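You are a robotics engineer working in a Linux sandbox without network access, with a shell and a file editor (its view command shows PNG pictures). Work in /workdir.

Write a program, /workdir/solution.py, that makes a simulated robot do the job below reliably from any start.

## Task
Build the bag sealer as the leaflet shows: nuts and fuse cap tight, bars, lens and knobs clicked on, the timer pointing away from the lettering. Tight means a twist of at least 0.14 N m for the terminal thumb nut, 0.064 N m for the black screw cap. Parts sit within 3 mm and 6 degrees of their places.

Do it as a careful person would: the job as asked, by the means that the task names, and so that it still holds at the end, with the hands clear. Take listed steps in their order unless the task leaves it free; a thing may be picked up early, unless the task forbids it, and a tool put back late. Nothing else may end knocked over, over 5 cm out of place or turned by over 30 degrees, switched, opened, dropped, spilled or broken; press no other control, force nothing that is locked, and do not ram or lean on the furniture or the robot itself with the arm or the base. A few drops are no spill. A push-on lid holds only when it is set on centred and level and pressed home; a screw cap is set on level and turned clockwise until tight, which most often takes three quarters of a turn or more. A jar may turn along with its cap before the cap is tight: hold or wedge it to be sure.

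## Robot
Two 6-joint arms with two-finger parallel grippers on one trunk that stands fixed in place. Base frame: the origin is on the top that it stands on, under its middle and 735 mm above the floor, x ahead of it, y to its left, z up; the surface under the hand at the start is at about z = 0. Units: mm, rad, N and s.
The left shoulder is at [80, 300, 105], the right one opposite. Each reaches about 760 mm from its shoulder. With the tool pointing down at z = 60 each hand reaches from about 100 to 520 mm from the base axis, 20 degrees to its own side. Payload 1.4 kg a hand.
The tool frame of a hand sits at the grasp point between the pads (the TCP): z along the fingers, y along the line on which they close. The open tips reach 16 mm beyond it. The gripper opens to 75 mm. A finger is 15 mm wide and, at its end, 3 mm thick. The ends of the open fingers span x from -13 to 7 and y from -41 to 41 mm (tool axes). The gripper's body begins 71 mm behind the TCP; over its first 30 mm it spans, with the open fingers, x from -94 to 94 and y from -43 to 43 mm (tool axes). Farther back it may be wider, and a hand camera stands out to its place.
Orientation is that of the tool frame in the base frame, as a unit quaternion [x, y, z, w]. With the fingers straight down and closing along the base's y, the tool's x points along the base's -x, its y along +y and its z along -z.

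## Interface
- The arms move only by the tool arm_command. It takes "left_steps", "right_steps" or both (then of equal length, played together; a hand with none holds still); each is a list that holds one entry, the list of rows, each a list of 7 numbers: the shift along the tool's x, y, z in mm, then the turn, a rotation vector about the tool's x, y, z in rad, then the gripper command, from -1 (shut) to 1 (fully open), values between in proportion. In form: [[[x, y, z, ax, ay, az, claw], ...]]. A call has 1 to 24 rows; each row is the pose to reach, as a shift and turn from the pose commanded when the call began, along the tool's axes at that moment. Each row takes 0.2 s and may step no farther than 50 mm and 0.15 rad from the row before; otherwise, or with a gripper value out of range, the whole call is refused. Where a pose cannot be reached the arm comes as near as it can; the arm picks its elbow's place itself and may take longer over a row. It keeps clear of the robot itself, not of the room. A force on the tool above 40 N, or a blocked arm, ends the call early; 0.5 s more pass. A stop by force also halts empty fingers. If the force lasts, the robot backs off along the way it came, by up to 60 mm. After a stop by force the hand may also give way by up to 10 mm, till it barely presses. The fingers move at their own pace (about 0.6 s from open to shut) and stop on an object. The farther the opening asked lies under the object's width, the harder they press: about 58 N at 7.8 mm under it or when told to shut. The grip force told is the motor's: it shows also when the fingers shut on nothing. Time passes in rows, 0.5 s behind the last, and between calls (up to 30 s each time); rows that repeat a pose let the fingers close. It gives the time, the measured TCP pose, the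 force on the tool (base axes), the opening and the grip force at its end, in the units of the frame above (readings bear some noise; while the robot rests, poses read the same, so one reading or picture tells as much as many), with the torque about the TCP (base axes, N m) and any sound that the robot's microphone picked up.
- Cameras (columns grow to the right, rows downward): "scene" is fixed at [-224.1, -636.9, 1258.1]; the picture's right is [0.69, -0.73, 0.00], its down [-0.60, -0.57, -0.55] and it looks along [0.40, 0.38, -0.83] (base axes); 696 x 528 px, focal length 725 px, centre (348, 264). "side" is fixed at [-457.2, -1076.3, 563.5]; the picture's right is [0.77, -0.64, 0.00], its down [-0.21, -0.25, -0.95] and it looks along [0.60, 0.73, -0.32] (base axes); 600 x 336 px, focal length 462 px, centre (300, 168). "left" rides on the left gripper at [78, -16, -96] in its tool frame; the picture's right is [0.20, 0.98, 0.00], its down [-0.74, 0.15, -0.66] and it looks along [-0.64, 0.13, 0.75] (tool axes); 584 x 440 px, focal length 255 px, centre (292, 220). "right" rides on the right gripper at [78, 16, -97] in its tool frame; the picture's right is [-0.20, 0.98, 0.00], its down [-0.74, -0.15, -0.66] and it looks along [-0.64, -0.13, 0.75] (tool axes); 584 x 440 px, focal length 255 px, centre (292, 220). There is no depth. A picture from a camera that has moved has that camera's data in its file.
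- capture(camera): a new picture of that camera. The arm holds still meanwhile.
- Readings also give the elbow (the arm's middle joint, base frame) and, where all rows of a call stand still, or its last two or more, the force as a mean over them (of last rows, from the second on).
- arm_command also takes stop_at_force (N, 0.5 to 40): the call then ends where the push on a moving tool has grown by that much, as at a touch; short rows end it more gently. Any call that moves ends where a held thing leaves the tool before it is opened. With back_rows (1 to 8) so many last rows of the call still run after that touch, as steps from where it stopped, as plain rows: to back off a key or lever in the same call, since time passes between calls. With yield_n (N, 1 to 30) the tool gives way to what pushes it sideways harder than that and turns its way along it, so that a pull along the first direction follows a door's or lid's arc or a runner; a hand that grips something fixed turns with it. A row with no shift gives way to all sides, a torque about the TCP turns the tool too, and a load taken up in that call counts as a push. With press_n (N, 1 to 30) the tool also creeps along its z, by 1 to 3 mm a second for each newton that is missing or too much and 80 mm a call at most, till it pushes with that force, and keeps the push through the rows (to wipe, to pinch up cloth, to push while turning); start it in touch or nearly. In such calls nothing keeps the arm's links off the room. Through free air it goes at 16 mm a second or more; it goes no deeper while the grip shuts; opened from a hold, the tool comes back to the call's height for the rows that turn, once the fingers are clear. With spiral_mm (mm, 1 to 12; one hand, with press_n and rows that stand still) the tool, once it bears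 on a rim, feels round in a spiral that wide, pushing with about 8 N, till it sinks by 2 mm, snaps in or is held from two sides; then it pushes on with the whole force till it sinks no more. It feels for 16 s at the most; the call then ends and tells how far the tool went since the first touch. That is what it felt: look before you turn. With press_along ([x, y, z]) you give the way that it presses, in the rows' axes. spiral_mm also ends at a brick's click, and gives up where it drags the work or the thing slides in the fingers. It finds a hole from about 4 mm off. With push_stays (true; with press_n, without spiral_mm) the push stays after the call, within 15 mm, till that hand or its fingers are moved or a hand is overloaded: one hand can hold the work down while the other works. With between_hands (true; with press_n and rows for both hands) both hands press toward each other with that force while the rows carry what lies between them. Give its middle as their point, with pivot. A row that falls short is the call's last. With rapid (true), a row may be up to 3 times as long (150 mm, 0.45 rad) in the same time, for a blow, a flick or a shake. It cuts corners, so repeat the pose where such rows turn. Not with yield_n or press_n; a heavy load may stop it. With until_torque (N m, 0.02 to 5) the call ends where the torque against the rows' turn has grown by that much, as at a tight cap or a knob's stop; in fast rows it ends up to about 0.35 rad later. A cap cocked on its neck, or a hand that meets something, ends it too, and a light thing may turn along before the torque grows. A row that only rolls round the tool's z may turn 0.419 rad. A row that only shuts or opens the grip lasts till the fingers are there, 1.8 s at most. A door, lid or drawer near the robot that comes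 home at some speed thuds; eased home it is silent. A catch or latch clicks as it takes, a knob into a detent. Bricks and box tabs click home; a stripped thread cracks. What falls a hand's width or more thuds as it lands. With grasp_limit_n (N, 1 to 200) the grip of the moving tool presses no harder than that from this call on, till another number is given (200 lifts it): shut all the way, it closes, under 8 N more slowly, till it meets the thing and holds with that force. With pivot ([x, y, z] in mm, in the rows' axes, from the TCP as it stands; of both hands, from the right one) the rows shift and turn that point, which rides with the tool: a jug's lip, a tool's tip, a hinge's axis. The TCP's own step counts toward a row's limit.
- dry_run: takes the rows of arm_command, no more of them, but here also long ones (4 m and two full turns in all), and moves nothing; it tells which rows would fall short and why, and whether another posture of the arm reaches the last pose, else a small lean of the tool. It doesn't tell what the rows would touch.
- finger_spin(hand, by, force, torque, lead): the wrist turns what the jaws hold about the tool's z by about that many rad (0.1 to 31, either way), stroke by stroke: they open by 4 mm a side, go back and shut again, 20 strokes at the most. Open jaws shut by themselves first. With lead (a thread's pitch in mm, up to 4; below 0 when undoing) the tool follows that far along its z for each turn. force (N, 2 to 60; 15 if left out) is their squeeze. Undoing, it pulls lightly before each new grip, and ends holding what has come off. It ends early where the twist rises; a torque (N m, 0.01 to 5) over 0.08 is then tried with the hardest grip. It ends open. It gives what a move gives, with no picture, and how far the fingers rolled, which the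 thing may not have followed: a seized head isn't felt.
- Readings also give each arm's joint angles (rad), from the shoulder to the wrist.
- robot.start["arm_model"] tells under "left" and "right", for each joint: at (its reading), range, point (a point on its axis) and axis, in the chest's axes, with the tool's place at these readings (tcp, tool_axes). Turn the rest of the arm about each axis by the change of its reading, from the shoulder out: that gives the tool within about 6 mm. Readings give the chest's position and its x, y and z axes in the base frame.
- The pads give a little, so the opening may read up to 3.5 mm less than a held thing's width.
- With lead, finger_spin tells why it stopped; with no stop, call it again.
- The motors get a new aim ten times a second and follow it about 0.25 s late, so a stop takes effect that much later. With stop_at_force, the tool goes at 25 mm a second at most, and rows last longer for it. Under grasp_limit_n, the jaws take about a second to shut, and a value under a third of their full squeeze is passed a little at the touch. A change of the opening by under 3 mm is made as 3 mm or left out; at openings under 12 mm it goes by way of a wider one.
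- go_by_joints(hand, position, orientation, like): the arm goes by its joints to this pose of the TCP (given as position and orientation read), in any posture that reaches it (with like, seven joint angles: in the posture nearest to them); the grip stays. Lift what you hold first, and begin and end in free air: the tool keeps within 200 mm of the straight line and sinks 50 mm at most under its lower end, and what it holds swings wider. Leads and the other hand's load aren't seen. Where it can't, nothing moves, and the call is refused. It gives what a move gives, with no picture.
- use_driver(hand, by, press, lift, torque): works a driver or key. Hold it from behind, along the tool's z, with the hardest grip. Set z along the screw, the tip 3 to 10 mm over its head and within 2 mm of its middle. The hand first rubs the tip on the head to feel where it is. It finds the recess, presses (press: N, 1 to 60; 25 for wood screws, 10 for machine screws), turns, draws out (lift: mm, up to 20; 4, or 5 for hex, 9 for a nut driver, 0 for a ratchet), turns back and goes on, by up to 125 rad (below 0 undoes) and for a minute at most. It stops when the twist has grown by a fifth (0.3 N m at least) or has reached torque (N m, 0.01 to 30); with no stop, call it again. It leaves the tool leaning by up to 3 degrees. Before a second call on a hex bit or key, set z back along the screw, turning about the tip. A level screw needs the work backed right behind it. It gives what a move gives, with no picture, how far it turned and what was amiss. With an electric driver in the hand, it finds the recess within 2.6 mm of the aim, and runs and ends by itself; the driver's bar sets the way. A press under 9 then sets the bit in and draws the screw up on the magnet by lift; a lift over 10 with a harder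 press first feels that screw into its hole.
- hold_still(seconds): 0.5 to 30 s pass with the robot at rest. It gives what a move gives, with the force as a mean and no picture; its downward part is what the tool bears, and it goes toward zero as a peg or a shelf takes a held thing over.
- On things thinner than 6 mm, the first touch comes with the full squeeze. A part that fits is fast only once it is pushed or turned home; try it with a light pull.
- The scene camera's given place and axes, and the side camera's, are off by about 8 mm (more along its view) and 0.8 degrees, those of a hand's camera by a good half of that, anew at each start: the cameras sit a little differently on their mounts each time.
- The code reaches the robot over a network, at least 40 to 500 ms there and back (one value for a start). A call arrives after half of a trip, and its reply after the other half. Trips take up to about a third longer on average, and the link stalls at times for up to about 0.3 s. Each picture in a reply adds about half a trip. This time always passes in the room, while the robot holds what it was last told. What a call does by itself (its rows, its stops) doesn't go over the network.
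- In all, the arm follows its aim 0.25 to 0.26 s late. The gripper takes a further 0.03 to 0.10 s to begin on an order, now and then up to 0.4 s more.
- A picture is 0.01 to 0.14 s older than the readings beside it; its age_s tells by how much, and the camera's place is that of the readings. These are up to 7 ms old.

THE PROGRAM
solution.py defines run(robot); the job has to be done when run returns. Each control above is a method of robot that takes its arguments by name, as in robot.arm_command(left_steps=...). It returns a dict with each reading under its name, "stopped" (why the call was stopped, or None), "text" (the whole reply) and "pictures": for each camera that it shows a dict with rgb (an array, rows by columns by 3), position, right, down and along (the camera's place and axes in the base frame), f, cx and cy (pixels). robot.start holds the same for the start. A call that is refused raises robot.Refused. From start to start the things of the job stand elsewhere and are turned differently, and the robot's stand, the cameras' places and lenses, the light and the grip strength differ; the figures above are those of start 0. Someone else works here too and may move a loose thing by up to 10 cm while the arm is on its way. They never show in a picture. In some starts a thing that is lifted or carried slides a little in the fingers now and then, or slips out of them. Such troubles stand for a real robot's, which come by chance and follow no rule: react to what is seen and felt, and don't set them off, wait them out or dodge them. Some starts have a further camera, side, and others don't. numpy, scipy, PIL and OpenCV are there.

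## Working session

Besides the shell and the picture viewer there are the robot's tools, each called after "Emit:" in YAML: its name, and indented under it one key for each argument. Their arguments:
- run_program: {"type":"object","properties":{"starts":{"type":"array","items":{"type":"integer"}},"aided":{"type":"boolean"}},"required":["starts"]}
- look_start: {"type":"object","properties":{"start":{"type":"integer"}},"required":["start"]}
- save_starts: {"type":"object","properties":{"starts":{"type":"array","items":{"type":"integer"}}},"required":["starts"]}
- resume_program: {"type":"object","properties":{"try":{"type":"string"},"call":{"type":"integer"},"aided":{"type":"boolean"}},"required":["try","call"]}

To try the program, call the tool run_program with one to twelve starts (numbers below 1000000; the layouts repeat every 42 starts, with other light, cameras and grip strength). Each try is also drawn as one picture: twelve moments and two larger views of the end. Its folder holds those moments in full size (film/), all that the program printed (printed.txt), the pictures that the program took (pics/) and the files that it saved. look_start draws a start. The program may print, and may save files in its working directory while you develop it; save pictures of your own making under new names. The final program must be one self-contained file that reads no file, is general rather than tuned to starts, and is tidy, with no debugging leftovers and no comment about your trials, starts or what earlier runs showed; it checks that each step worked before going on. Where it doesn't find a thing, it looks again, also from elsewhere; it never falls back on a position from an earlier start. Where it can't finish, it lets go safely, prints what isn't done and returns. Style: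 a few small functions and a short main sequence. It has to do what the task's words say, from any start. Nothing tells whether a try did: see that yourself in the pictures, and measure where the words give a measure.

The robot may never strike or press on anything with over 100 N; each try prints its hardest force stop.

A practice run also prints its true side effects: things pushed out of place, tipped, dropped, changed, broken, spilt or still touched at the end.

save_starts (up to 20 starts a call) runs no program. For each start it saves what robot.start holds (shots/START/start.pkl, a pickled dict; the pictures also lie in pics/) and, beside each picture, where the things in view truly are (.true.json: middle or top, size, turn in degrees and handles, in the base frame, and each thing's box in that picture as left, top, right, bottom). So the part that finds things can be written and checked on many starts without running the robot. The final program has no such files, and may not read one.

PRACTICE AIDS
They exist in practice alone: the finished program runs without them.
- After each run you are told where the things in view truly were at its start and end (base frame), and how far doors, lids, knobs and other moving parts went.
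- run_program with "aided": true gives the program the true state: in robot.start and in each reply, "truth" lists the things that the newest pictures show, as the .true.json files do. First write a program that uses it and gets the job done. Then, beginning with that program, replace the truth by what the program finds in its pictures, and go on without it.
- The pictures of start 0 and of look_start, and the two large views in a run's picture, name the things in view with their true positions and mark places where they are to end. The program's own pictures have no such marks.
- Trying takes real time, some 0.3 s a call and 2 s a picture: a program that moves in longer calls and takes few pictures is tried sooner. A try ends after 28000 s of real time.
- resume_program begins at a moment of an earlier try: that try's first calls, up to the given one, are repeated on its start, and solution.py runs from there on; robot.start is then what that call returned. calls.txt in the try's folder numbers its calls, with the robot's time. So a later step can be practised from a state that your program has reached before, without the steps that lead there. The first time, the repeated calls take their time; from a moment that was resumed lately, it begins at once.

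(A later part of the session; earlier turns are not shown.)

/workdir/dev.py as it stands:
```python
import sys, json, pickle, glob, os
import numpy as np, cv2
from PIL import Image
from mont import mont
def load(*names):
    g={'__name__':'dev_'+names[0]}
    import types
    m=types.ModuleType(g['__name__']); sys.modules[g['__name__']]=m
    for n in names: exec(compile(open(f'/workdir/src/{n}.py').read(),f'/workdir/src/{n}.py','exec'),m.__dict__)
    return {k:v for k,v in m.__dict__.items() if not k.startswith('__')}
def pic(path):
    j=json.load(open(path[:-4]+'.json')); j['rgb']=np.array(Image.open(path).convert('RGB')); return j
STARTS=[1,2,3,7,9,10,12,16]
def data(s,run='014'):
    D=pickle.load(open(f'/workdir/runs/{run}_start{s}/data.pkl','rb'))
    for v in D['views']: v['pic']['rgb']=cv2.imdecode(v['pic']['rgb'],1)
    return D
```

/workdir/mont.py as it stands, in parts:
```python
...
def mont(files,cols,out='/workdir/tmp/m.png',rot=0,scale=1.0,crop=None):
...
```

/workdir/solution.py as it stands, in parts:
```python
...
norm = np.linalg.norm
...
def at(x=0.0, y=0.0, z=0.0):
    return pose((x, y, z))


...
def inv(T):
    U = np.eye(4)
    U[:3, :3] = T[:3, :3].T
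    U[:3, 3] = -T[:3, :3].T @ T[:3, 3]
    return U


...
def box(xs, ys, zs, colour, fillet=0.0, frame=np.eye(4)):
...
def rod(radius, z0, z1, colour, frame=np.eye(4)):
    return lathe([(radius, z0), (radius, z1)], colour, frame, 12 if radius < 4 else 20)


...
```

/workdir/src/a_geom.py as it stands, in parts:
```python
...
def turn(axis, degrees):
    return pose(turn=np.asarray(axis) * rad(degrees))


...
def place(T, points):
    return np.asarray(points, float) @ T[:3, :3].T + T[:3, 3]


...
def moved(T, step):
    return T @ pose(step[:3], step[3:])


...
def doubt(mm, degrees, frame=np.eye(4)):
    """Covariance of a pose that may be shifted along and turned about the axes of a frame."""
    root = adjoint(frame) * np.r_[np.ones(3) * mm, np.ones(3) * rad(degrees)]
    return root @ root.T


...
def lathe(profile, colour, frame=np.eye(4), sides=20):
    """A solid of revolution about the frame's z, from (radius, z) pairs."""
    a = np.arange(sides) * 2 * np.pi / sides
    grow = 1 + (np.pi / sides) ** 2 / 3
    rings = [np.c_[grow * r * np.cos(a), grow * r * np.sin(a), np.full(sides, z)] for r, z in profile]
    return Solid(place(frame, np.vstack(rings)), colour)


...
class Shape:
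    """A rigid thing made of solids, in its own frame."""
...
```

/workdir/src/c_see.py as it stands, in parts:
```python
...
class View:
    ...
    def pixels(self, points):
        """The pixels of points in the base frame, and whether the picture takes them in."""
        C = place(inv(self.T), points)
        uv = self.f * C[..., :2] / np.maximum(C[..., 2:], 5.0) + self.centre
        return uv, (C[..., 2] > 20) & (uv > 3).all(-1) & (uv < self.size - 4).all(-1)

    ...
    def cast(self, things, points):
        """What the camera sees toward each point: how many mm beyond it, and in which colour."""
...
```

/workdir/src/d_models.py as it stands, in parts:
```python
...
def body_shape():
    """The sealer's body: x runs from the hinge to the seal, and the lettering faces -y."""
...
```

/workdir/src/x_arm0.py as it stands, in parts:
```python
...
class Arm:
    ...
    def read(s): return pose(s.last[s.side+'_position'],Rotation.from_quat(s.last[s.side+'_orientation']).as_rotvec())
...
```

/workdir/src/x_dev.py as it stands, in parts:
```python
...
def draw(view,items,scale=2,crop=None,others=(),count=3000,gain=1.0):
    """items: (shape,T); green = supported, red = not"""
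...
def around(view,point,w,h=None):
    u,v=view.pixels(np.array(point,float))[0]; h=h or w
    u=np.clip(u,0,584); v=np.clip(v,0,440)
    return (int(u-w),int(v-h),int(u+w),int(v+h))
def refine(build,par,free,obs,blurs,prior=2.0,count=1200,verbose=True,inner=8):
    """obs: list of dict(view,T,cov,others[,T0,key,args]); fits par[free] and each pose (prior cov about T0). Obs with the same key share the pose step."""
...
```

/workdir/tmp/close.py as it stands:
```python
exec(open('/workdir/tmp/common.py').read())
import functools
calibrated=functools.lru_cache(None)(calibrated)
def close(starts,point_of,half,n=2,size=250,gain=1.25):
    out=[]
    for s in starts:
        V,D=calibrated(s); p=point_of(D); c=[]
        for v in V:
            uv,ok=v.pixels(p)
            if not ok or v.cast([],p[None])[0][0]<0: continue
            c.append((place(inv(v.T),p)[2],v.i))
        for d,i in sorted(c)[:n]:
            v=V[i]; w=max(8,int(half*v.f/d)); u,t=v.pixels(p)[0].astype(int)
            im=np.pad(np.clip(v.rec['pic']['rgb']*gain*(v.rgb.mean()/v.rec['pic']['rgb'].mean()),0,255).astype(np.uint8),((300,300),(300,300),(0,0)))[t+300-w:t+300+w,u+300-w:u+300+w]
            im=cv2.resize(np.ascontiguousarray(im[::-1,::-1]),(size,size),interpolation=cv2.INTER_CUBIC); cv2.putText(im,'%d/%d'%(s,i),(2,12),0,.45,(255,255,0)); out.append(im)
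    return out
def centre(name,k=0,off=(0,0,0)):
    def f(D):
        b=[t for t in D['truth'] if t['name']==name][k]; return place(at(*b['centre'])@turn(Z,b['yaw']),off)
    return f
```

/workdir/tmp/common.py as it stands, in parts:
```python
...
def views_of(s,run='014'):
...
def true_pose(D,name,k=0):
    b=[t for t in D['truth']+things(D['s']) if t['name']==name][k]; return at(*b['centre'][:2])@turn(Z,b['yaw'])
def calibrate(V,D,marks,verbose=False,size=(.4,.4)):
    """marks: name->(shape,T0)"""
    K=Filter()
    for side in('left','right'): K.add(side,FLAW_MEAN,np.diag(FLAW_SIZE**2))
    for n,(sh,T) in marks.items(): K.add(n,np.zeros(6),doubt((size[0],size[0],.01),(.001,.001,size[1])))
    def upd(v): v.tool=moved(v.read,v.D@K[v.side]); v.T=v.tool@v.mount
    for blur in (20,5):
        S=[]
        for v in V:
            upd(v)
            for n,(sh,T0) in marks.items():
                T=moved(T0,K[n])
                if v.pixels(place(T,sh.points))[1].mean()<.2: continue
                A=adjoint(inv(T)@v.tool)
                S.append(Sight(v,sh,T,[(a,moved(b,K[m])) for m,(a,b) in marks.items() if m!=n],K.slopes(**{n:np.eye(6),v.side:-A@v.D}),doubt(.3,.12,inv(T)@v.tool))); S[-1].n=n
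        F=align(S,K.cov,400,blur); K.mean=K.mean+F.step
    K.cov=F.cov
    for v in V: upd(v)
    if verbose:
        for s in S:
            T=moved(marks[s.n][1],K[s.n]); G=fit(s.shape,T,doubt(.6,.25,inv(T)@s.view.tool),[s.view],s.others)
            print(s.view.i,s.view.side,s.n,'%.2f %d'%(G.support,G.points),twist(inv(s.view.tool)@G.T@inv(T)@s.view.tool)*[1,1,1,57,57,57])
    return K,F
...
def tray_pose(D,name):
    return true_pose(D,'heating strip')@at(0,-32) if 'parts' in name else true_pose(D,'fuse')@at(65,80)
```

View /workdir/tmp/m.png

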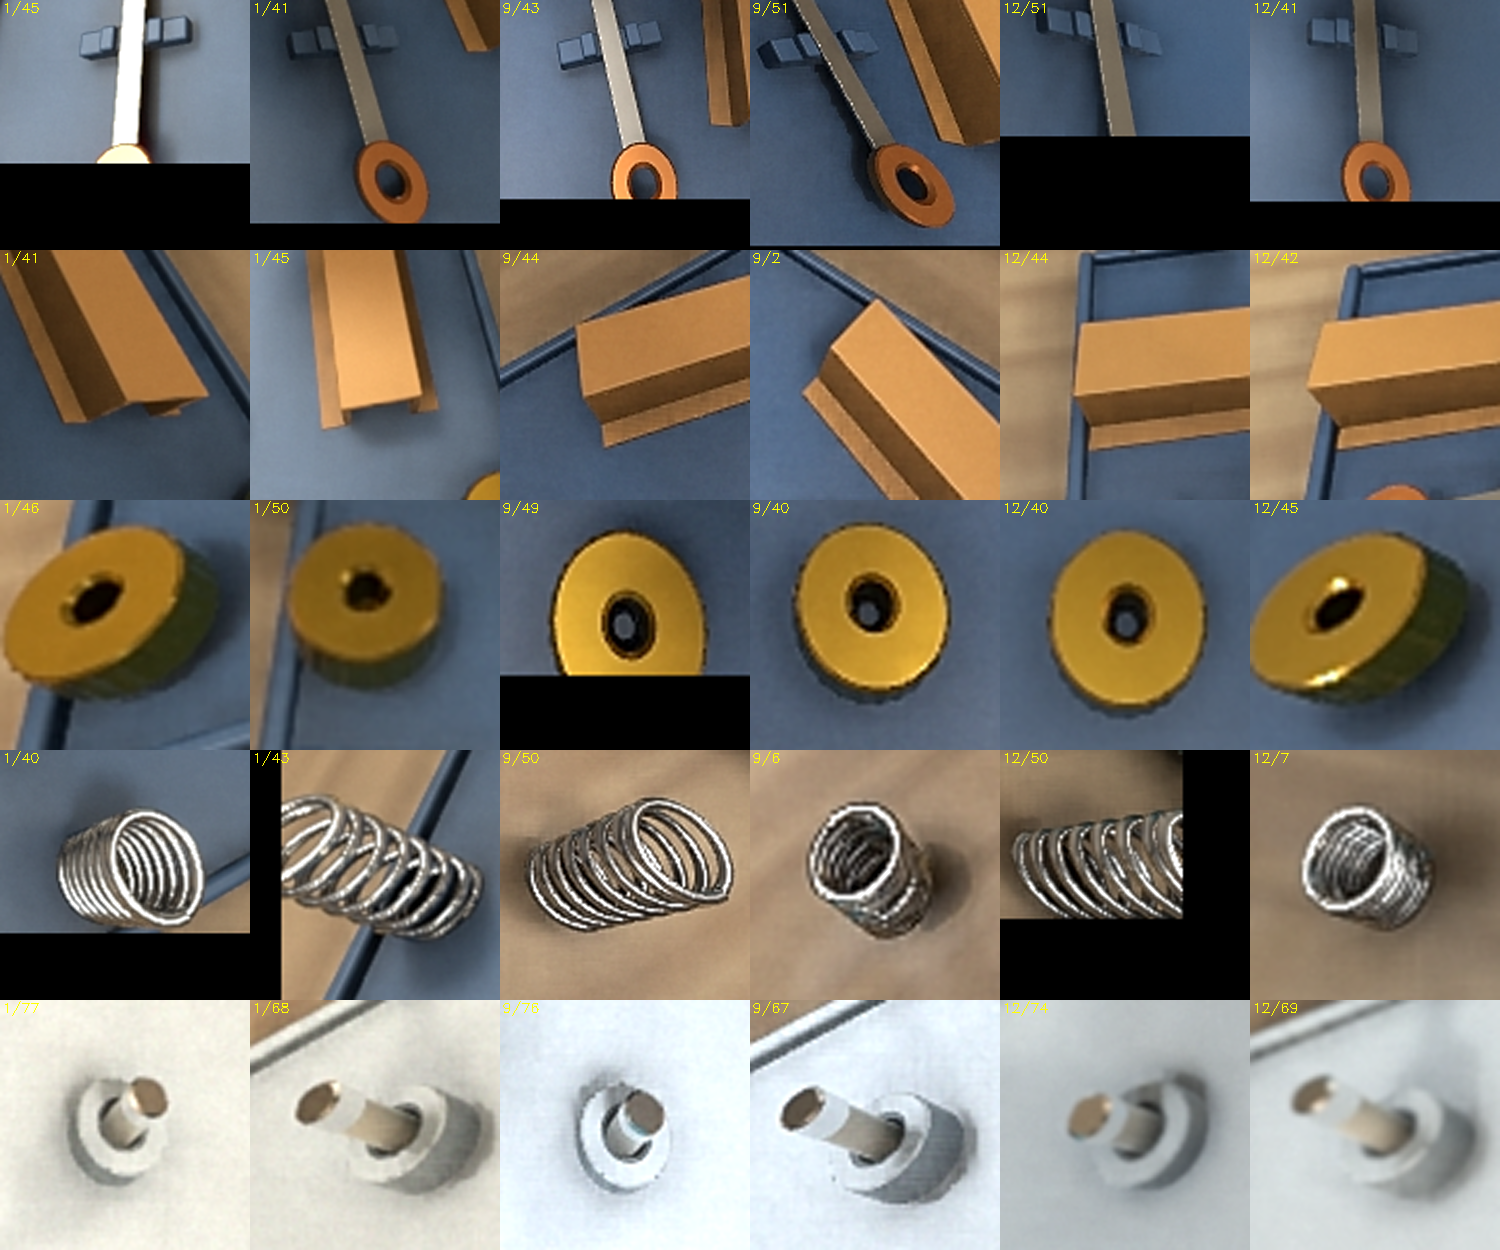

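```bash
cd /workdir && cat > tmp/c1.py <<'EOF'
exec(open('/workdir/tmp/close.py').read())
ims=[]
ims+=close([2,9,12],centre('clamp bar',0),55)
ims+=close([1,9,10],centre('black push knob'),32)
ims+=close([1,9,10],centre('black screw cap'),22)
ims+=close([1,9,10],centre('orange lamp lens'),14)
ims+=close([1,9,12],centre('white timer knob'),22)
ims+=close([1,9,12],centre('red hinge pin'),40)
mont(ims,6)
EOF
python3 tmp/c1.py
```

```text
(no output)
```

View /workdir/tmp/m.png

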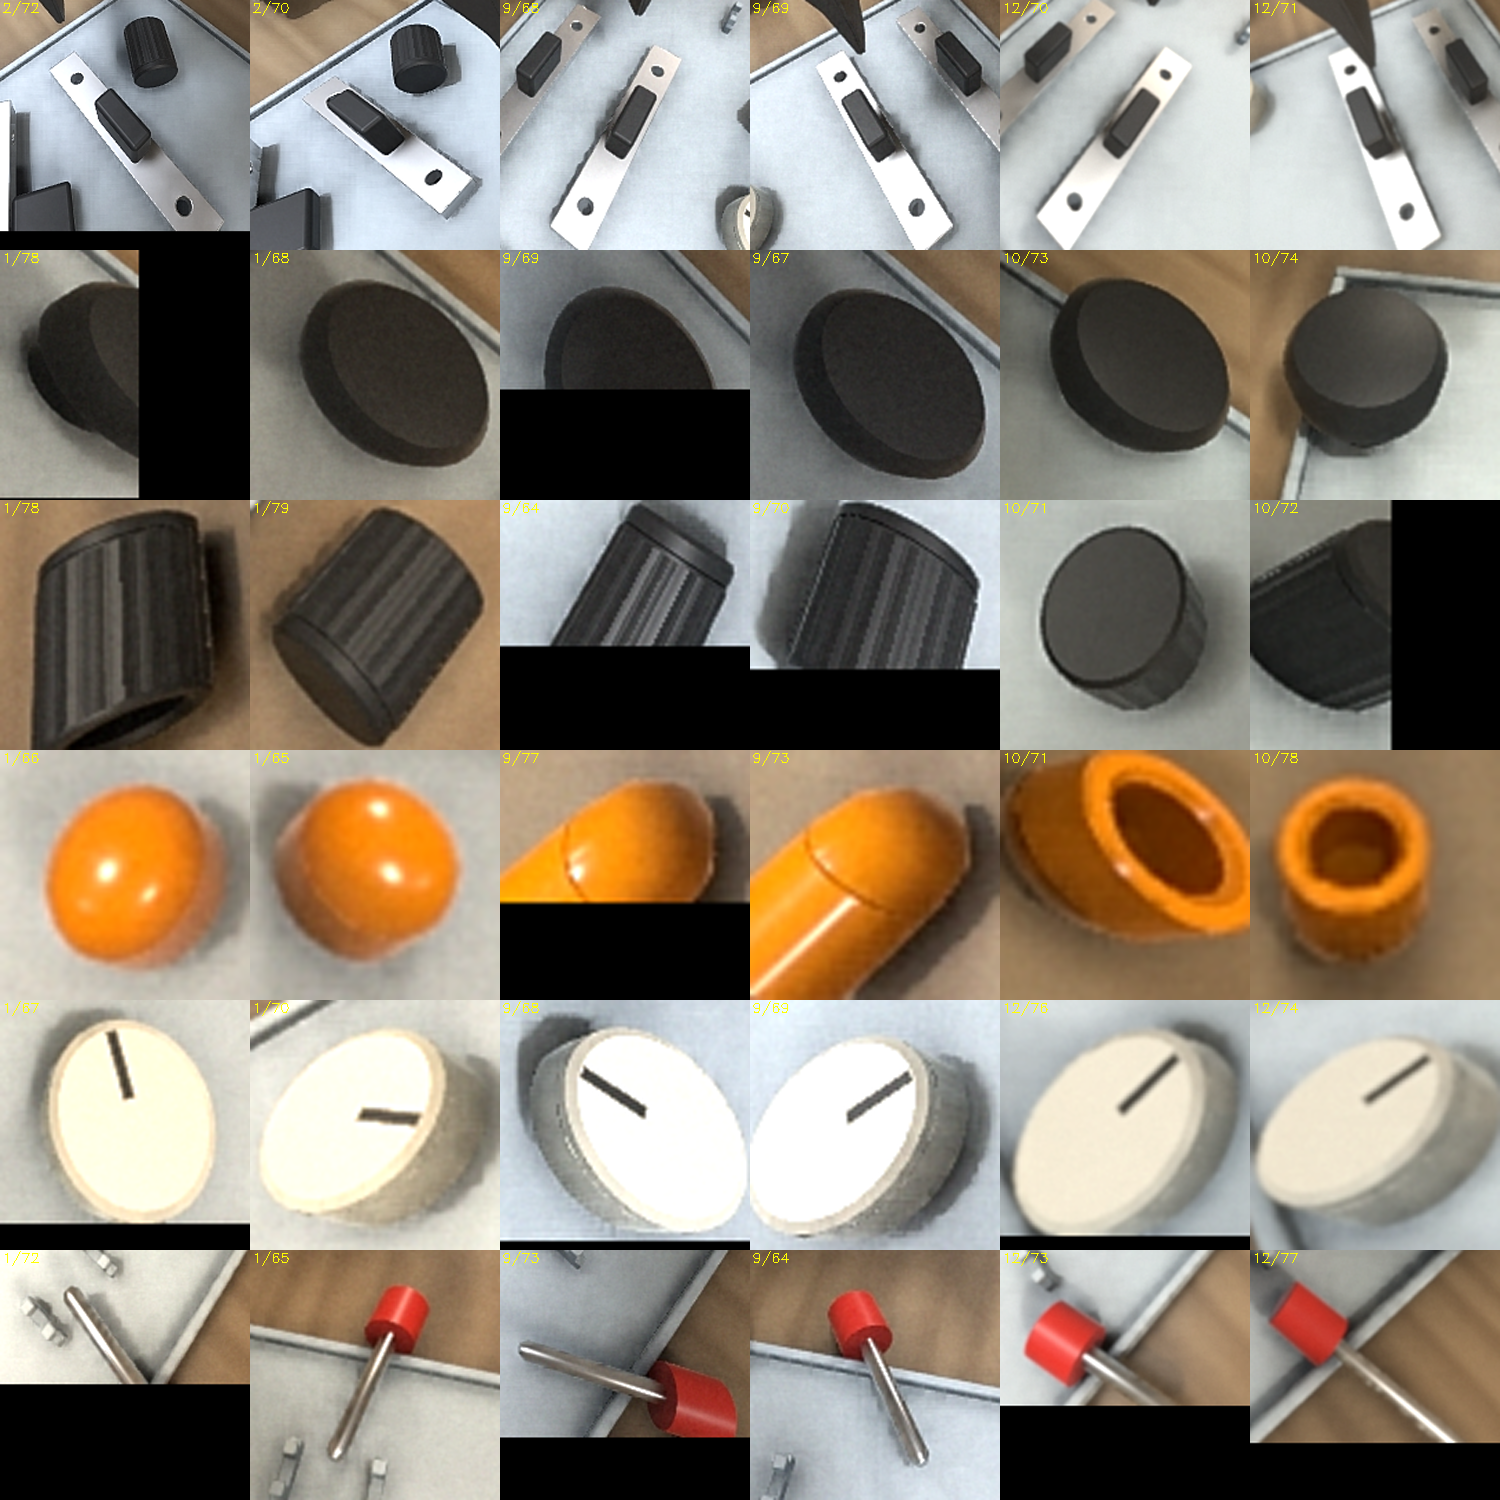

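```bash
cd /workdir && cat > tmp/c1.py <<'EOF'
exec(open('/workdir/tmp/close.py').read())
ims=[]
ims+=close([1,9,12,3],centre('sealer arm',0,(-135,0,0)),50,size=370)
ims+=close([1,9],centre('sealer arm',0,(135,0,0)),50,size=370)
mont(ims,4)
EOF
python3 tmp/c1.py; ls runs/010_start0/pics | head -3; grep -l . /dev/null
```

```text
000_left.json
000_left.png
000_right.json
```

View /workdir/tmp/m.png

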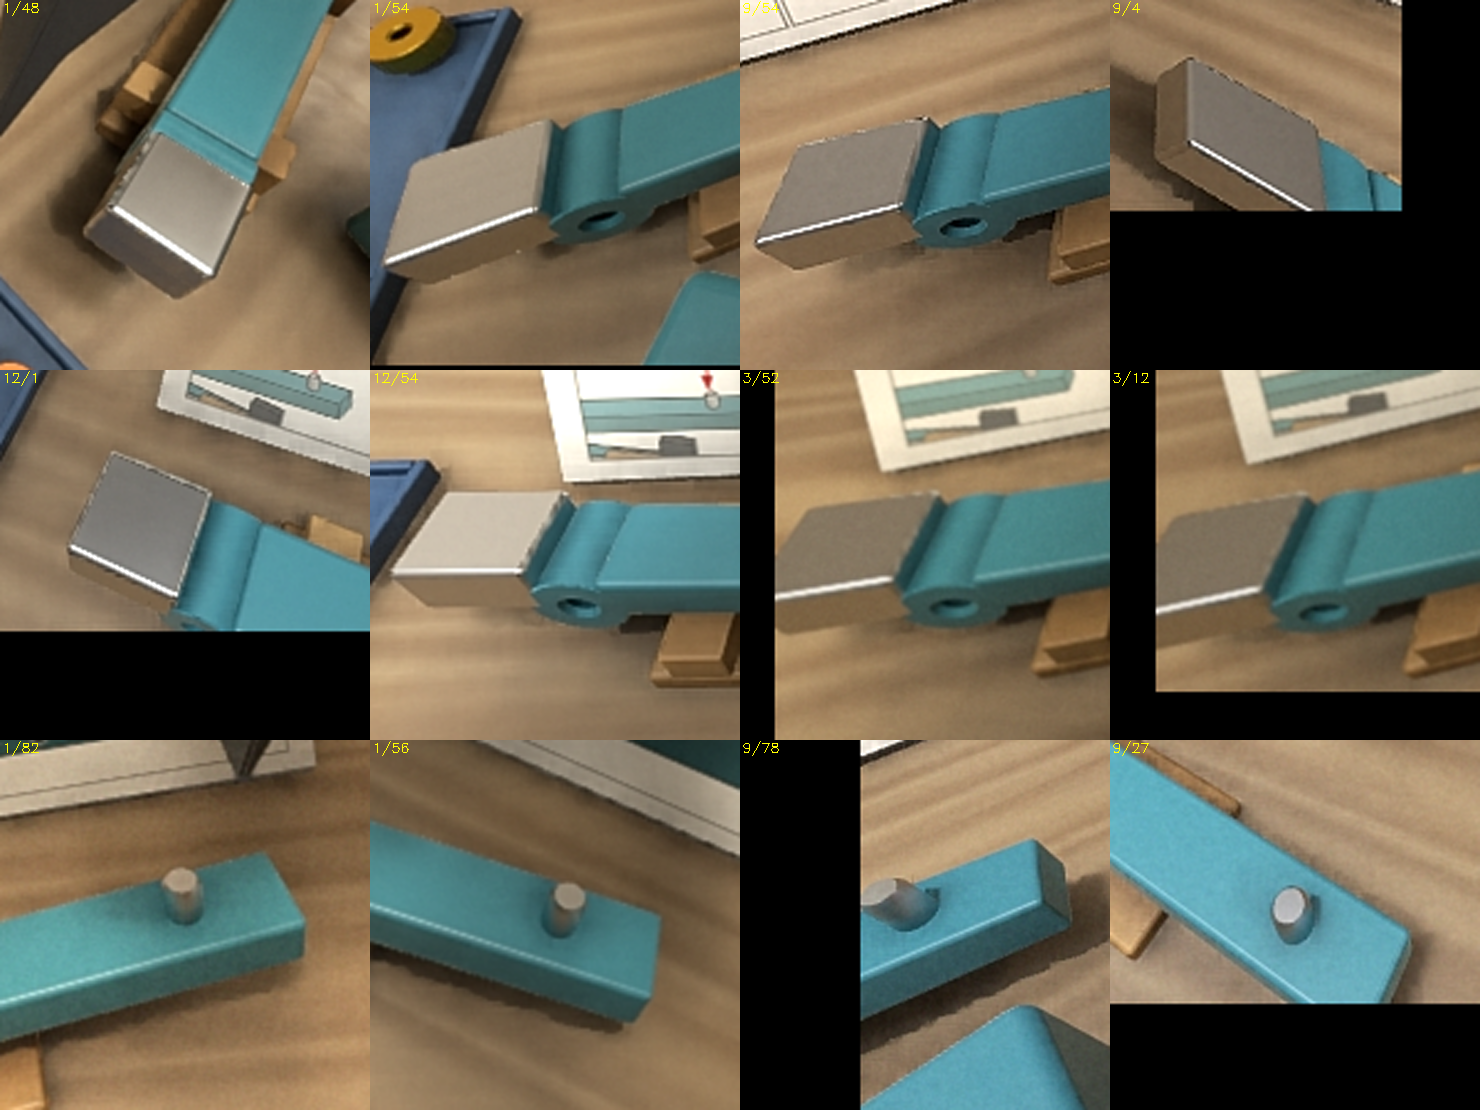

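```bash
cd /workdir && cat > tmp/trayfit.py <<'EOF'
exec(open('/workdir/tmp/close.py').read())
def tray(p,c):
    L,W,t,h=p['L'],p['W'],p['t'],p['h']; S=[box((-L,L),(-W,W),(0,p['f']),c)]
    for k in(-1,1): S+=[box((-L,L),(k*W,k*(W-t)),(p['f'],h),c),box((k*L,k*(L-t)),(t-W,W-t),(p['f'],h),c)]
    if c==BLUE:
        for k in(-1,1):
            F=at(k*p['sx'],p['sy']); S.append(box((-p['sl'],p['sl']),(-p['sw'],p['sw']),(6,p['sh']),c,frame=F))
            for m in(-1,1): S.append(box((-p['sl'],p['sl']),(m*p['e0'],m*p['e1']),(p['sh'],p['eh']),c,frame=F))
        S+=[rod(p['r1'],6,p['h1'],c,at(p['x1'],p['py'])),rod(p['r1'],6,p['h1'],c,at(0,p['py'])),rod(p['r2'],6,p['h2'],c,at(p['x2'],p['py']))]
    else:
        S.append(rod(p['r1'],6,p['h1'],c,at(-65,-80)))
        for y in(p['y1'],p['y2']):
            F=at(p['sx'],y); S.append(box((-p['sw'],p['sw']),(-p['sl'],p['sl']),(6,p['sh']),c,frame=F))
            for m in(-1,1): S.append(box((m*p['e0'],m*p['e1']),(-p['sl'],p['sl']),(p['sh'],p['eh']),c,frame=F))
    return Shape(S)
PAR={BLUE:dict(L=105,W=120,t=3,h=10,f=6,sx=50,sy=32,sl=3,sw=14,sh=15,e0=4,e1=8,eh=18,r1=1.8,h1=12,x1=-60,x2=60,py=-75,r2=3.5,h2=18),GREY:dict(L=105,W=120,t=3,h=10,f=6,r1=7.5,h1=14,sx=60,y1=18,y2=-8,sw=9,sl=2,sh=12,e0=3,e1=7,eh=15)}
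ims=[]
for c,name,side in((BLUE,'sealer parts tray','left'),(GREY,'sealer fittings tray','right')):
    p=PAR[c]; sh=tray(p,c); obs=[]
    for s in (1,2,9,12,16):
        V,D=calibrated(s); T=tray_pose(D,name)
        for v in V:
            if v.side==side and v.pixels(place(T,sh.points))[1].mean()>.55: obs.append(dict(view=v,T=T.copy(),cov=doubt(1.2,.4,inv(T)@v.tool)+doubt((.7,.7,0),(0,0,.5)),args=(c,)))
    obs=obs[::2]
    refine(tray,p,[],obs,[4,2],count=500); refine(tray,p,[k for k in p if k!='f'],obs,[2,1.5,1,.8],count=1000)
    sh=tray(p,c)
    for o in sorted(obs,key=lambda o:o['view'].T[2,3])[:6:3]: ims.append(draw(o['view'],[(sh,o['T'])],1.7,(60,0,520,330)))
mont(ims,2)
EOF
time python3 tmp/trayfit.py
```

```text
support 0.59 rms 0.85 n 40
support 0.51 rms 0.39 n 40
L=103.91 W=119.84 t=3.15 h=6.32 sx=49.44 sy=32.01 sl=2.68 sw=14.62 sh=13.68 e0=8.69 e1=8.49 eh=14.16 r1=0.79 h1=9.83? x1=-59.36 x2=59.30 py=-74.79 r2=4.18 h2=14.93
support 0.67 rms 0.73 n 32
support 0.60 rms 0.34 n 32
L=105.15 W=119.99 t=3.40 h=6.08 r1=7.99 h1=14.61 sx=59.54 y1=15.32 y2=-10.47 sw=9.57 sl=0.08 sh=15.54 e0=4.05? e1=6.76? eh=15.45
real	0m13.720s
user	0m12.199s
sys	0m1.674s
```

View /workdir/tmp/m.png

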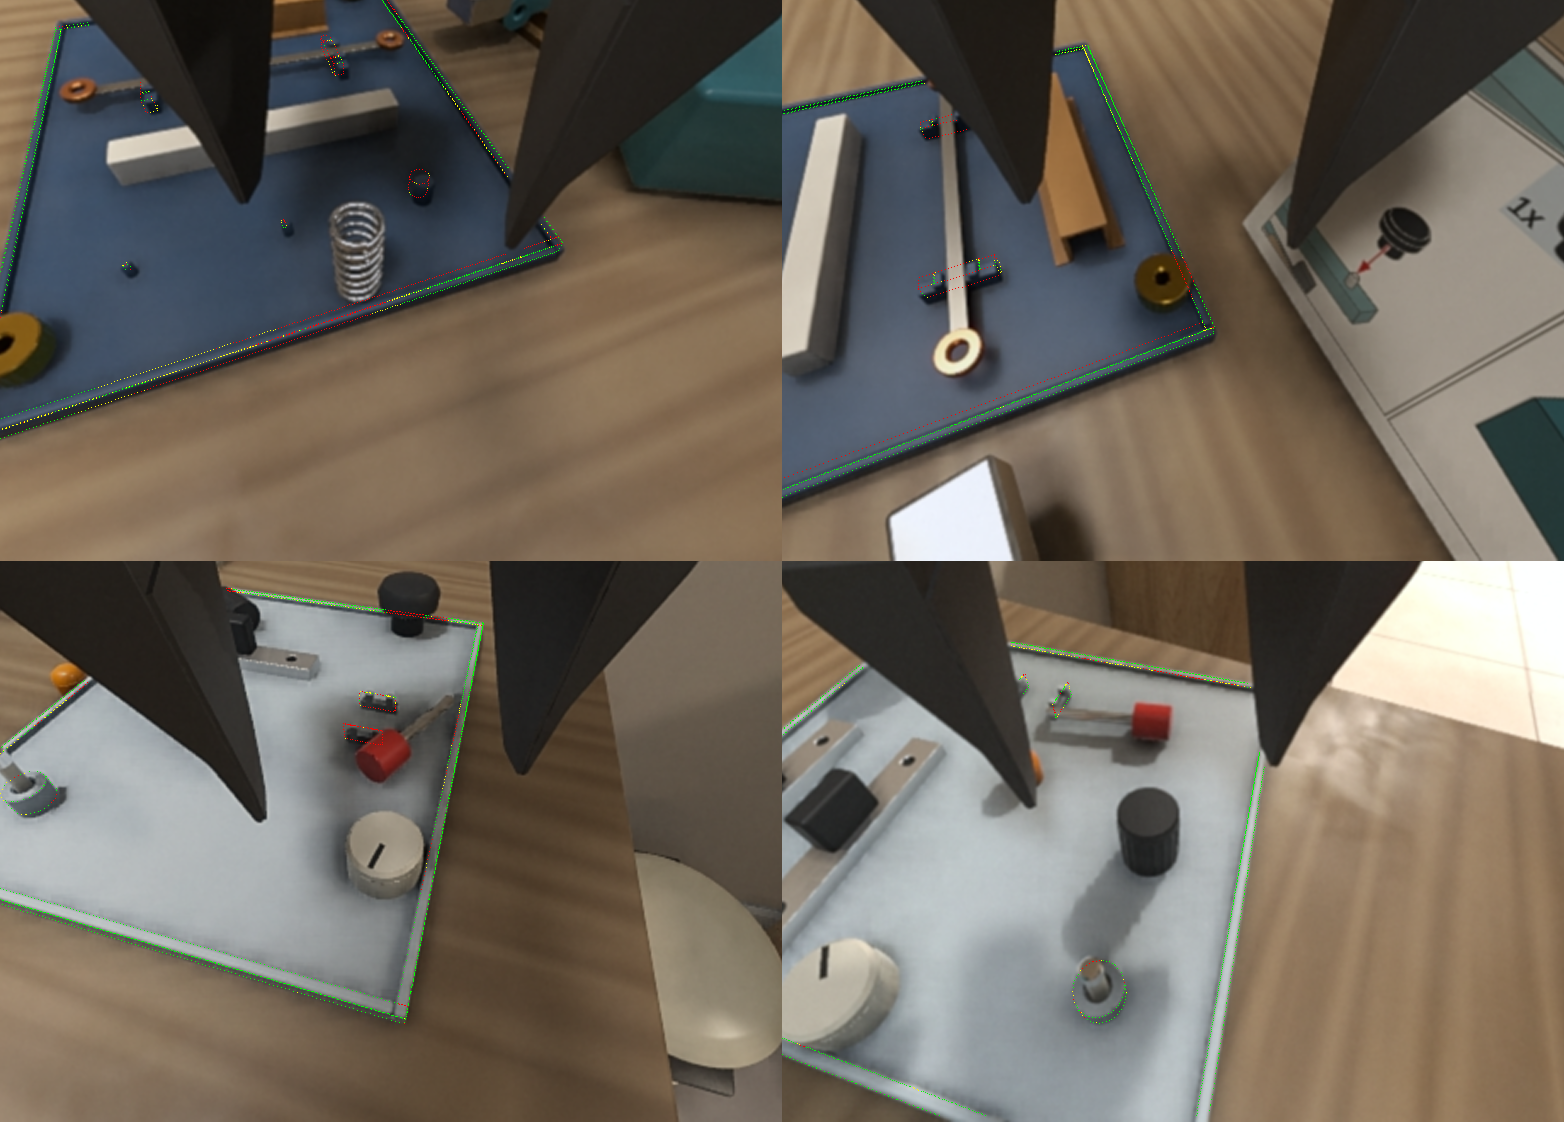

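```bash
cd /workdir && python3 - <<'EOF'
s=open('tmp/trayfit.py').read()
s=s.replace("S=[box((-L,L),(-W,W),(0,p['f']),c)]","S=[box((1-L,L-1),(1-W,W-1),(1,p['f']),c)]").replace("(k*W,k*(W-t)),(p['f'],h),c),box((k*L,k*(L-t)),(t-W,W-t),(p['f'],h),c)","(k*W,k*(W-t)),(0,h),c),box((k*L,k*(L-t)),(-W,W),(0,h),c)")
s=s.replace("[k for k in p if k!='f']","['L','W','t','h','sx','r1','h1']+(['sy','sh','eh','h2','r2'] if c==BLUE else ['y1','y2','sh','eh'])")
s=s.replace("ims.append(draw(o['view'],[(sh,o['T'])],1.7,(60,0,520,330)))","ims.append(draw(o['view'],[(sh,o['T'])],4,around(o['view'],place(o['T'],[60,-70,0]),90,60),gain=1.4))")
open('tmp/trayfit.py','w').write(s)
EOF
python3 tmp/trayfit.py
```

```text
support 0.61 rms 0.82 n 40
support 0.51 rms 0.40 n 40
L=103.92 W=119.87 t=3.07 h=7.75 sx=49.37 r1=1.70 h1=10.35 sy=31.49 sh=14.67 eh=16.68 h2=16.77 r2=4.06
support 0.68 rms 0.75 n 32
support 0.60 rms 0.47 n 32
L=105.78 W=120.66 t=3.08 h=4.32 sx=60.07 r1=8.04 h1=13.93 y1=16.61 y2=-9.11 sh=10.77 eh=11.40
```

View /workdir/tmp/m.png

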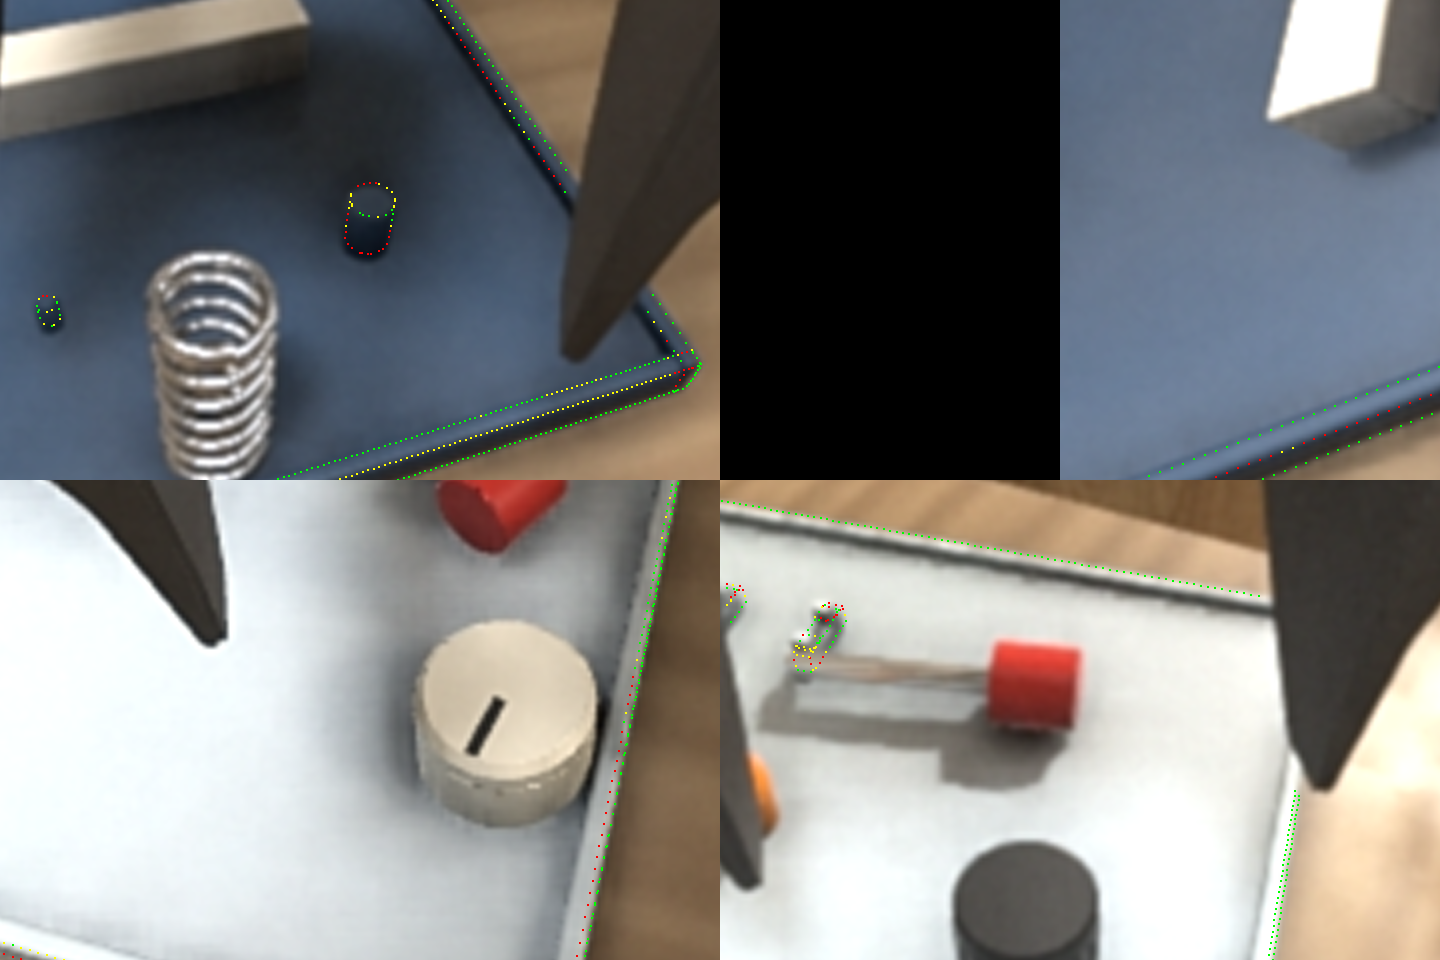

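```bash
cd /workdir && sed -i 's/doubt((size\[0\],size\[0\],.01),(.001,.001,size\[1\]))/doubt((size[0],size[0],.01 if n=="body" else zt),(.001,.001,size[1]))/; s/size=(.4,.4)):/size=(.7,.5),zt=.01):/' tmp/common.py && cat > tmp/trayfit2.py <<'EOF'
exec(open('/workdir/tmp/close.py').read())
body=body_shape()
def tray(h,c,f=1.2):
    sh=Shape([box((-105,105),(-120,120),(0,h),c,f)]); sh.crease[:]=False; return sh
for s in (1,9,12):
    V,D=views_of(s)
    for h in (7,9,11):
        K,F=calibrate(V,D,{'body':(body,true_pose(D,'sealer body')),'blue':(tray(h,BLUE),tray_pose(D,'parts')),'grey':(tray(h,GREY),tray_pose(D,'fit'))},zt=3)
        print(s,h,'%.3f'%F.support,K['blue'],K['grey'],np.sqrt(np.diag(K.cov))[-4])
EOF
time python3 tmp/trayfit2.py
```

```text
1 7 0.722 [-3.44  0.05  2.88 -0.   -0.   -0.01] [ 2.63  0.3   4.91 -0.    0.    0.  ] 0.1813726048191286
1 9 0.717 [-3.8   0.2   1.88  0.   -0.   -0.  ] [ 2.7   0.55  2.67 -0.    0.   -0.  ] 0.18278177379953114
1 11 0.715 [-4.3   0.25  0.03  0.   -0.   -0.  ] [ 3.03  0.67  0.82 -0.    0.   -0.  ] 0.18351403030202046
9 7 0.744 [-1.09  0.23  2.41  0.   -0.    0.01] [ 0.74 -0.09  2.34 -0.    0.   -0.  ] 0.1737798443162195
9 9 0.744 [-1.98  0.31  0.5   0.   -0.    0.01] [ 1.57 -0.06  0.94 -0.    0.   -0.  ] 0.1742092721372222
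9 11 0.740 [-3.08  0.35 -0.94  0.   -0.    0.01] [ 2.55  0.11 -0.6  -0.    0.   -0.  ] 0.17504461189883694
12 7 0.718 [-0.6  -0.55  1.67 -0.   -0.   -0.  ] [ 0.9  -0.08  2.61 -0.    0.   -0.01] 0.1771887351531198
12 9 0.719 [-1.21 -0.39  0.55  0.   -0.   -0.  ] [ 1.47 -0.21  1.05 -0.    0.   -0.01] 0.17751895600404563
12 11 0.718 [-2.37 -0.17 -0.77  0.   -0.   -0.  ] [ 2.39 -0.35 -0.57 -0.    0.   -0.01] 0.17824960289848538
real	1m2.027s
user	1m1.761s
sys	0m0.436s
```

```bash
cd /workdir && cat >> src/d_models.py <<'EOF'


def tray_shape(colour):
    """Only a tray's outline, since its rim shows several lines close together."""
    shape = Shape([box((-105, 105), (-120, 120), (0, 10), colour, 1.2)])
    shape.crease[:] = False
    return shape
EOF
cat > tmp/cal3.py <<'EOF'
exec(open('/workdir/tmp/common.py').read())
sh=body_shape(); C={}; M={}
for s in STARTS:
    V,D=views_of(s); marks={'body':(sh,true_pose(D,'sealer body')),'blue':(tray_shape(BLUE),tray_pose(D,'parts')),'grey':(tray_shape(GREY),tray_pose(D,'fit'))}
    K,F=calibrate(V,D,marks,size=(4,1))
    print(s,'%.3f'%F.support,K['body'][[0,1,5]],K['blue'][[0,1,5]],K['grey'][[0,1,5]]); C[s]=[v.T for v in V]; M[s]={n:moved(T,K[n]) for n,(a,T) in marks.items()}
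    print('   ',K['left'][9:15]*[1,1,1,1e3,1e3,1e3],K['right'][9:15]*[1,1,1,1e3,1e3,1e3])
pickle.dump(C,open('tmp/cams3.pkl','wb')); pickle.dump(M,open('tmp/marks3.pkl','wb'))
EOF
time python3 tmp/cal3.py
```

```text
1 0.717 [-0.69 -5.75  0.01] [-8.9  -6.83  0.01] [-2.33  0.57  0.01]
    [  7.38   6.57  -5.75   2.49 -21.02   0.43] [ 11.13  -3.2   -3.43   0.89 -26.97   0.47]
2 0.730 [-0.11  3.28  0.  ] [-0.43  5.01 -0.  ] [ 1.9   1.41 -0.01]
    [ -5.85  -0.05  -0.45  -2.14 -16.77  -0.36] [ -8.34   2.94  -1.19  -1.41 -14.18  -0.43]
3 0.728 [-2.76  0.32  0.  ] [-5.61 -1.39  0.01] [-1.11  2.23  0.  ]
    [ -5.64   1.86  -0.42   4.57 -17.15   0.38] [  2.22  -4.52  -2.08  -4.37 -13.96  -0.45]
7 0.742 [ 0.03  0.57 -0.  ] [-0.94  0.69  0.  ] [ 2.09  0.71 -0.  ]
    [ -1.56   0.42  -3.06   1.21 -23.78   0.11] [  0.71  -3.51  -2.43  -2.53 -26.11  -0.29]
9 0.743 [-0.06 -2.31  0.  ] [-3.07 -1.42  0.01] [ 1.76 -1.5  -0.  ]
    [ -0.81   0.17  -3.95   4.01 -22.17   0.18] [  4.62  -1.1   -4.09   1.96 -22.89  -0.2 ]
10 0.708 [ 1.6   0.41 -0.01] [0.51 1.94 0.  ] [3.34 2.05 0.01]
    [ -6.21   3.58  -0.01   3.83 -22.99   0.12] [  0.12   0.47  -0.82  -1.38 -14.63   0.47]
12 0.719 [ 2.46 -3.97  0.  ] [ 0.78 -3.45 -0.01] [ 4.41 -4.46 -0.01]
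    [  9.01   3.99  -6.82   4.31 -15.49   0.56] [  7.4   -1.22  -6.33  -0.63 -15.79  -0.03]
16 0.733 [-1.01 -2.74 -0.  ] [-2.18 -3.81 -0.  ] [ 0.11 -0.51  0.  ]
    [  2.45  -1.41  -3.17   0.67 -12.54  -0.11] [-1.13  0.92 -3.76  0.3  -6.58  0.43]
real	0m57.529s
user	0m57.111s
sys	0m0.564s
```

```bash
cd /workdir && cat > tmp/partfit.py <<'EOF'
exec(open('/workdir/tmp/close.py').read())
MK=pickle.load(open('tmp/marks3.pkl','rb')); BODY=body_shape(); TR={'blue':tray_shape(BLUE),'grey':tray_shape(GREY)}
def floor(c): return Shape([box((-105,105),(-120,120),(0,6),c)])
FL={'blue':floor(BLUE),'grey':floor(GREY)}
def spot(r,z,c,F=np.eye(4)): return lathe([(r,z-.2),(r,z+.2)],c,F,14)
def insul(p): return Shape([box((-p['L'],p['L']),(-p['W'],p['W']),(0,p['H']),WHITE)])
def strip(p): return Shape([box((-75,75),(-p['W'],p['W']),(p['z0'],p['z0']+.6),STEEL)]+[q for k in(-1,1) for q in(rod(p['R'],0,p['H'],COPPER,at(k*p['X'])),spot(p['r'],p['H'],STEEL,at(k*p['X'])))])
def cover(p): return Shape([box((-p['L'],p['L']),(-p['w'],p['w']),(.2,p['H']),TAN)]+[box((-p['L'],p['L']),(k*p['w'],k*p['W']),(0,p['t']),TAN) for k in(-1,1)])
def nut(p): return Shape([rod(p['r0'],0,p['h0'],BRASS),rod(p['R'],p['h0'],p['H'],BRASS),spot(p['r'],p['H'],BRASS)])
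def spring(p): return Shape([rod(p['R'],0,p['H'],STEEL)])
def fuse(p): return Shape([rod(p['R'],8,p['h'],CREAM),rod(p['R2'],p['h'],p['H'],STEEL)])
def timer(p): return Shape([lathe([(p['R'],0),(p['R'],p['h']),(p['R2'],p['H'])],CREAM),box((-p['w'],p['w']),(p['a'],p['b']),(17,p['H']+.1),BLACK)])
def lens(p): return Shape([lathe([(p['R'],0),(p['R'],p['h']),(p['r1'],12.5),(p['r2'],15),(2,p['H'])],ORANGE),spot(p['r'],0,ORANGE)])
def cap(p): return Shape([lathe([(p['R'],0),(p['R'],26),(p['R2'],p['H'])],BLACK),spot(p['r'],0,BLACK)])
def knob(p): return Shape([rod(p['r'],0,p['h0'],BLACK),lathe([(p['r1'],p['h0']),(p['R'],p['h1']),(p['R'],p['h2']),(p['R2'],p['H'])],BLACK)])
def bar(p): return Shape([box((-p['L'],p['L']),(-p['W'],p['W']),(0,p['h']),STEEL),box((-p['l'],p['l']),(-p['w'],p['w']),(p['h']-1.5,p['H']),BLACK,1.5)]+[spot(p['r'],p['h'],STEEL,at(k*p['X'])) for k in(-1,1)])
def pin(p): return Shape([rod(p['R'],0,p['H'],RED),lathe([(p['r'],0),(p['r'],p['a']),(p['r2'],p['b'])],STEEL,sides=12)])
def arm(p): return Shape([box((5,p['L']),(-p['W'],p['W']),(p['z0'],p['z1']),TEAL,1.2),rod(p['R'],-p['Wb'],p['Wb'],TEAL,turn(X,90)),box((p['c0'],p['c1']),(-p['Wc'],p['Wc']),(p['cz0'],p['cz1']),STEEL,1.2),
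   lathe([(p['r'],p['z1']),(p['r'],p['s1']),(p['r2'],p['H'])],STEEL,at(p['X']),12)]+[spot(p['rh'],k*p['Wb'],TEAL,turn(X,90)) for k in(-1,1)])
J={'white insulator bar':(insul,dict(L=65,W=7,H=16)),'heating strip':(strip,dict(W=3,z0=0.3,R=8,H=4,X=82,r=3.5)),'brown non-stick cover':(cover,dict(L=54,w=9.5,H=20,W=15,t=1)),
'terminal thumb nut':(nut,dict(r0=7,h0=5,R=10.4,H=14,r=3)),'return spring':(spring,dict(R=9,H=41)),'fuse':(fuse,dict(R=3,R2=3.1,h=26,H=32)),'white timer knob':(timer,dict(R=14,h=16.5,R2=13,H=18,w=.8,a=1,b=12.5)),
'orange lamp lens':(lens,dict(R=8,h=9,r1=7,r2=4.5,H=16.3,r=5)),'black screw cap':(cap,dict(R=11.4,R2=10.6,H=30,r=7.5)),'black push knob':(knob,dict(r=8,h0=16,r1=14,R=20,h1=20,h2=28,R2=17,H=34)),
'clamp bar':(bar,dict(L=50,W=8,h=8,l=13,w=5,H=30,r=2.7,X=36)),'red hinge pin':(pin,dict(R=9,H=18,r=3,a=-42,r2=1.5,b=-46)),'sealer arm':(arm,dict(L=286,W=13,z0=-5,z1=9,R=12,Wb=13,c0=-42,c1=-12,Wc=13,cz0=-8,cz1=13,r=4,s1=21,r2=3,H=23,X=260,rh=4.5))}
def others_of(s): return [(BODY,MK[s]['body'])]+[(FL[n],MK[s][n]) for n in FL]
def observe(name,sh,maxd=230,nv=8,starts=STARTS):
    obs=[]
    for s in starts:
        V,D=calibrated(s); oth=others_of(s)
        for k,t in enumerate([t for t in D['truth'] if t['name']==name]):
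            if 'cover' in name and s==10: continue
            c=np.array(t['centre']); near='blue' if c[1]>MK[s]['body'][1,3] else 'grey'
            G=MK[s]['body']@inv(true_pose(D,'sealer body')) if 'arm' in name else MK[s][near]@inv(tray_pose(D,'parts' if near=='blue' else 'fit'))
            mid=(sh.points.min(0)+sh.points.max(0))/2; C=G@at(*c)
            W=sorted([v for v in V if v.pixels(place(C,[0,0,0]))[1] and (v.cast(oth,place(C,[[0,0,3]]))[0][0]>-1)and norm(v.T[:3,3]-c)<maxd],key=lambda v:norm(v.T[:3,3]-c))[:nv]
            if 'arm' in name: W=[v for v in V if v.tag==name]
            if len(W)<2: continue
            if 'pin' in name: Rs=[turn(Z,t['yaw']+y)@turn(X,90+a*t['tilt']) for y in(0,180) for a in(-1,1)]
            elif t['tilt']<2: Rs=[turn(Z,t['yaw'])]
            elif t['tilt']>170: Rs=[turn(X,180)]
            elif 85<t['tilt']<100 and 'bar' not in name: Rs=[turn(Z,y)@turn(X,t['tilt']) for y in range(0,360,30)]
            else: continue
            flat=t['tilt']<2 and 'pin' not in name
            Fs=[]
            for R in Rs:
                T=C@R@at(*-mid); cov=doubt((2,2,.4),(.3,.3,1 if sh.points[:,0].max()>40 else 4),inv(T)@C) if flat else doubt((2,2,1),(3,3,10),inv(T)@C)
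                Fs.append((fit(sh,T,cov,W,oth,(.3,.12),200),T,cov))
            F,T,cov=max(Fs,key=lambda f:f[0].support)
            obs+=[dict(view=v,T=F.T.copy(),T0=(T if flat else F.T),cov=cov,others=oth,key=(s,k),tilt=t['tilt']) for v in W]
    return obs
if __name__=='__main__':
    ims=[]; OUT=pickle.load(open('tmp/parts.pkl','rb')) if os.path.exists('tmp/parts.pkl') else {}
    for name in J:
        if not any(a in name for a in sys.argv[1:]): continue
        b,p=J[name]; print('==',name); obs=observe(name,b(p))
        refine(b,p,list(p),obs,[2,1.5,1,.8],prior=1.5,count=400); sh=b(p); OUT[name]=(p,[(o['view'].s,o['view'].i,o['T']) for o in obs])
        pick=sorted(obs,key=lambda o:(o['tilt']<2,norm(o['view'].T[:3,3]-o['T'][:3,3])+ (hash(o['key'])%3)*0)); pick=pick[:1]+pick[3:4]+[o for o in pick if o['tilt']<2][1:14:4]
        for o in pick[:5]:
            v=o['view']; uv=v.pixels(place(o['T'],sh.points))[0].clip(0,[584,340]); c=(uv.min(0)+uv.max(0))/2; w=int((uv.max(0)-uv.min(0)).max()/2+5)
            im=draw(v,[(sh,o['T'])],max(1,int(np.ceil(150/w))),(int(c[0])-w,int(c[1])-w,int(c[0])+w,int(c[1])+w),o['others'],gain=1.2); ims.append(cv2.resize(im,(300,300),interpolation=cv2.INTER_AREA))
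        ims+=[np.zeros((300,300,3),np.uint8)]*(-len(ims)%5)
    pickle.dump(OUT,open('tmp/parts.pkl','wb')); mont(ims,5)
EOF
time python3 tmp/partfit.py insul strip cover nut spring
```

```text
== white insulator bar
support 0.59 rms 0.41 n 50
L=64.87 W=6.85 H=14.91
== heating strip
support 0.70 rms 0.47 n 55
W=3.05 z0=-0.37 R=7.72 H=2.48 X=82.31 r=3.61
== brown non-stick cover
support 0.62 rms 0.47 n 43
L=54.18 w=9.58 H=18.92 W=15.23 t=0.18
== terminal thumb nut
support 0.60 rms 0.51 n 48
r0=6.14 h0=4.03 R=10.33 H=13.67 r=3.50
== return spring
support 0.71 rms 0.45 n 21
R=8.39 H=39.68
real	0m21.577s
user	0m18.765s
sys	0m3.001s
```

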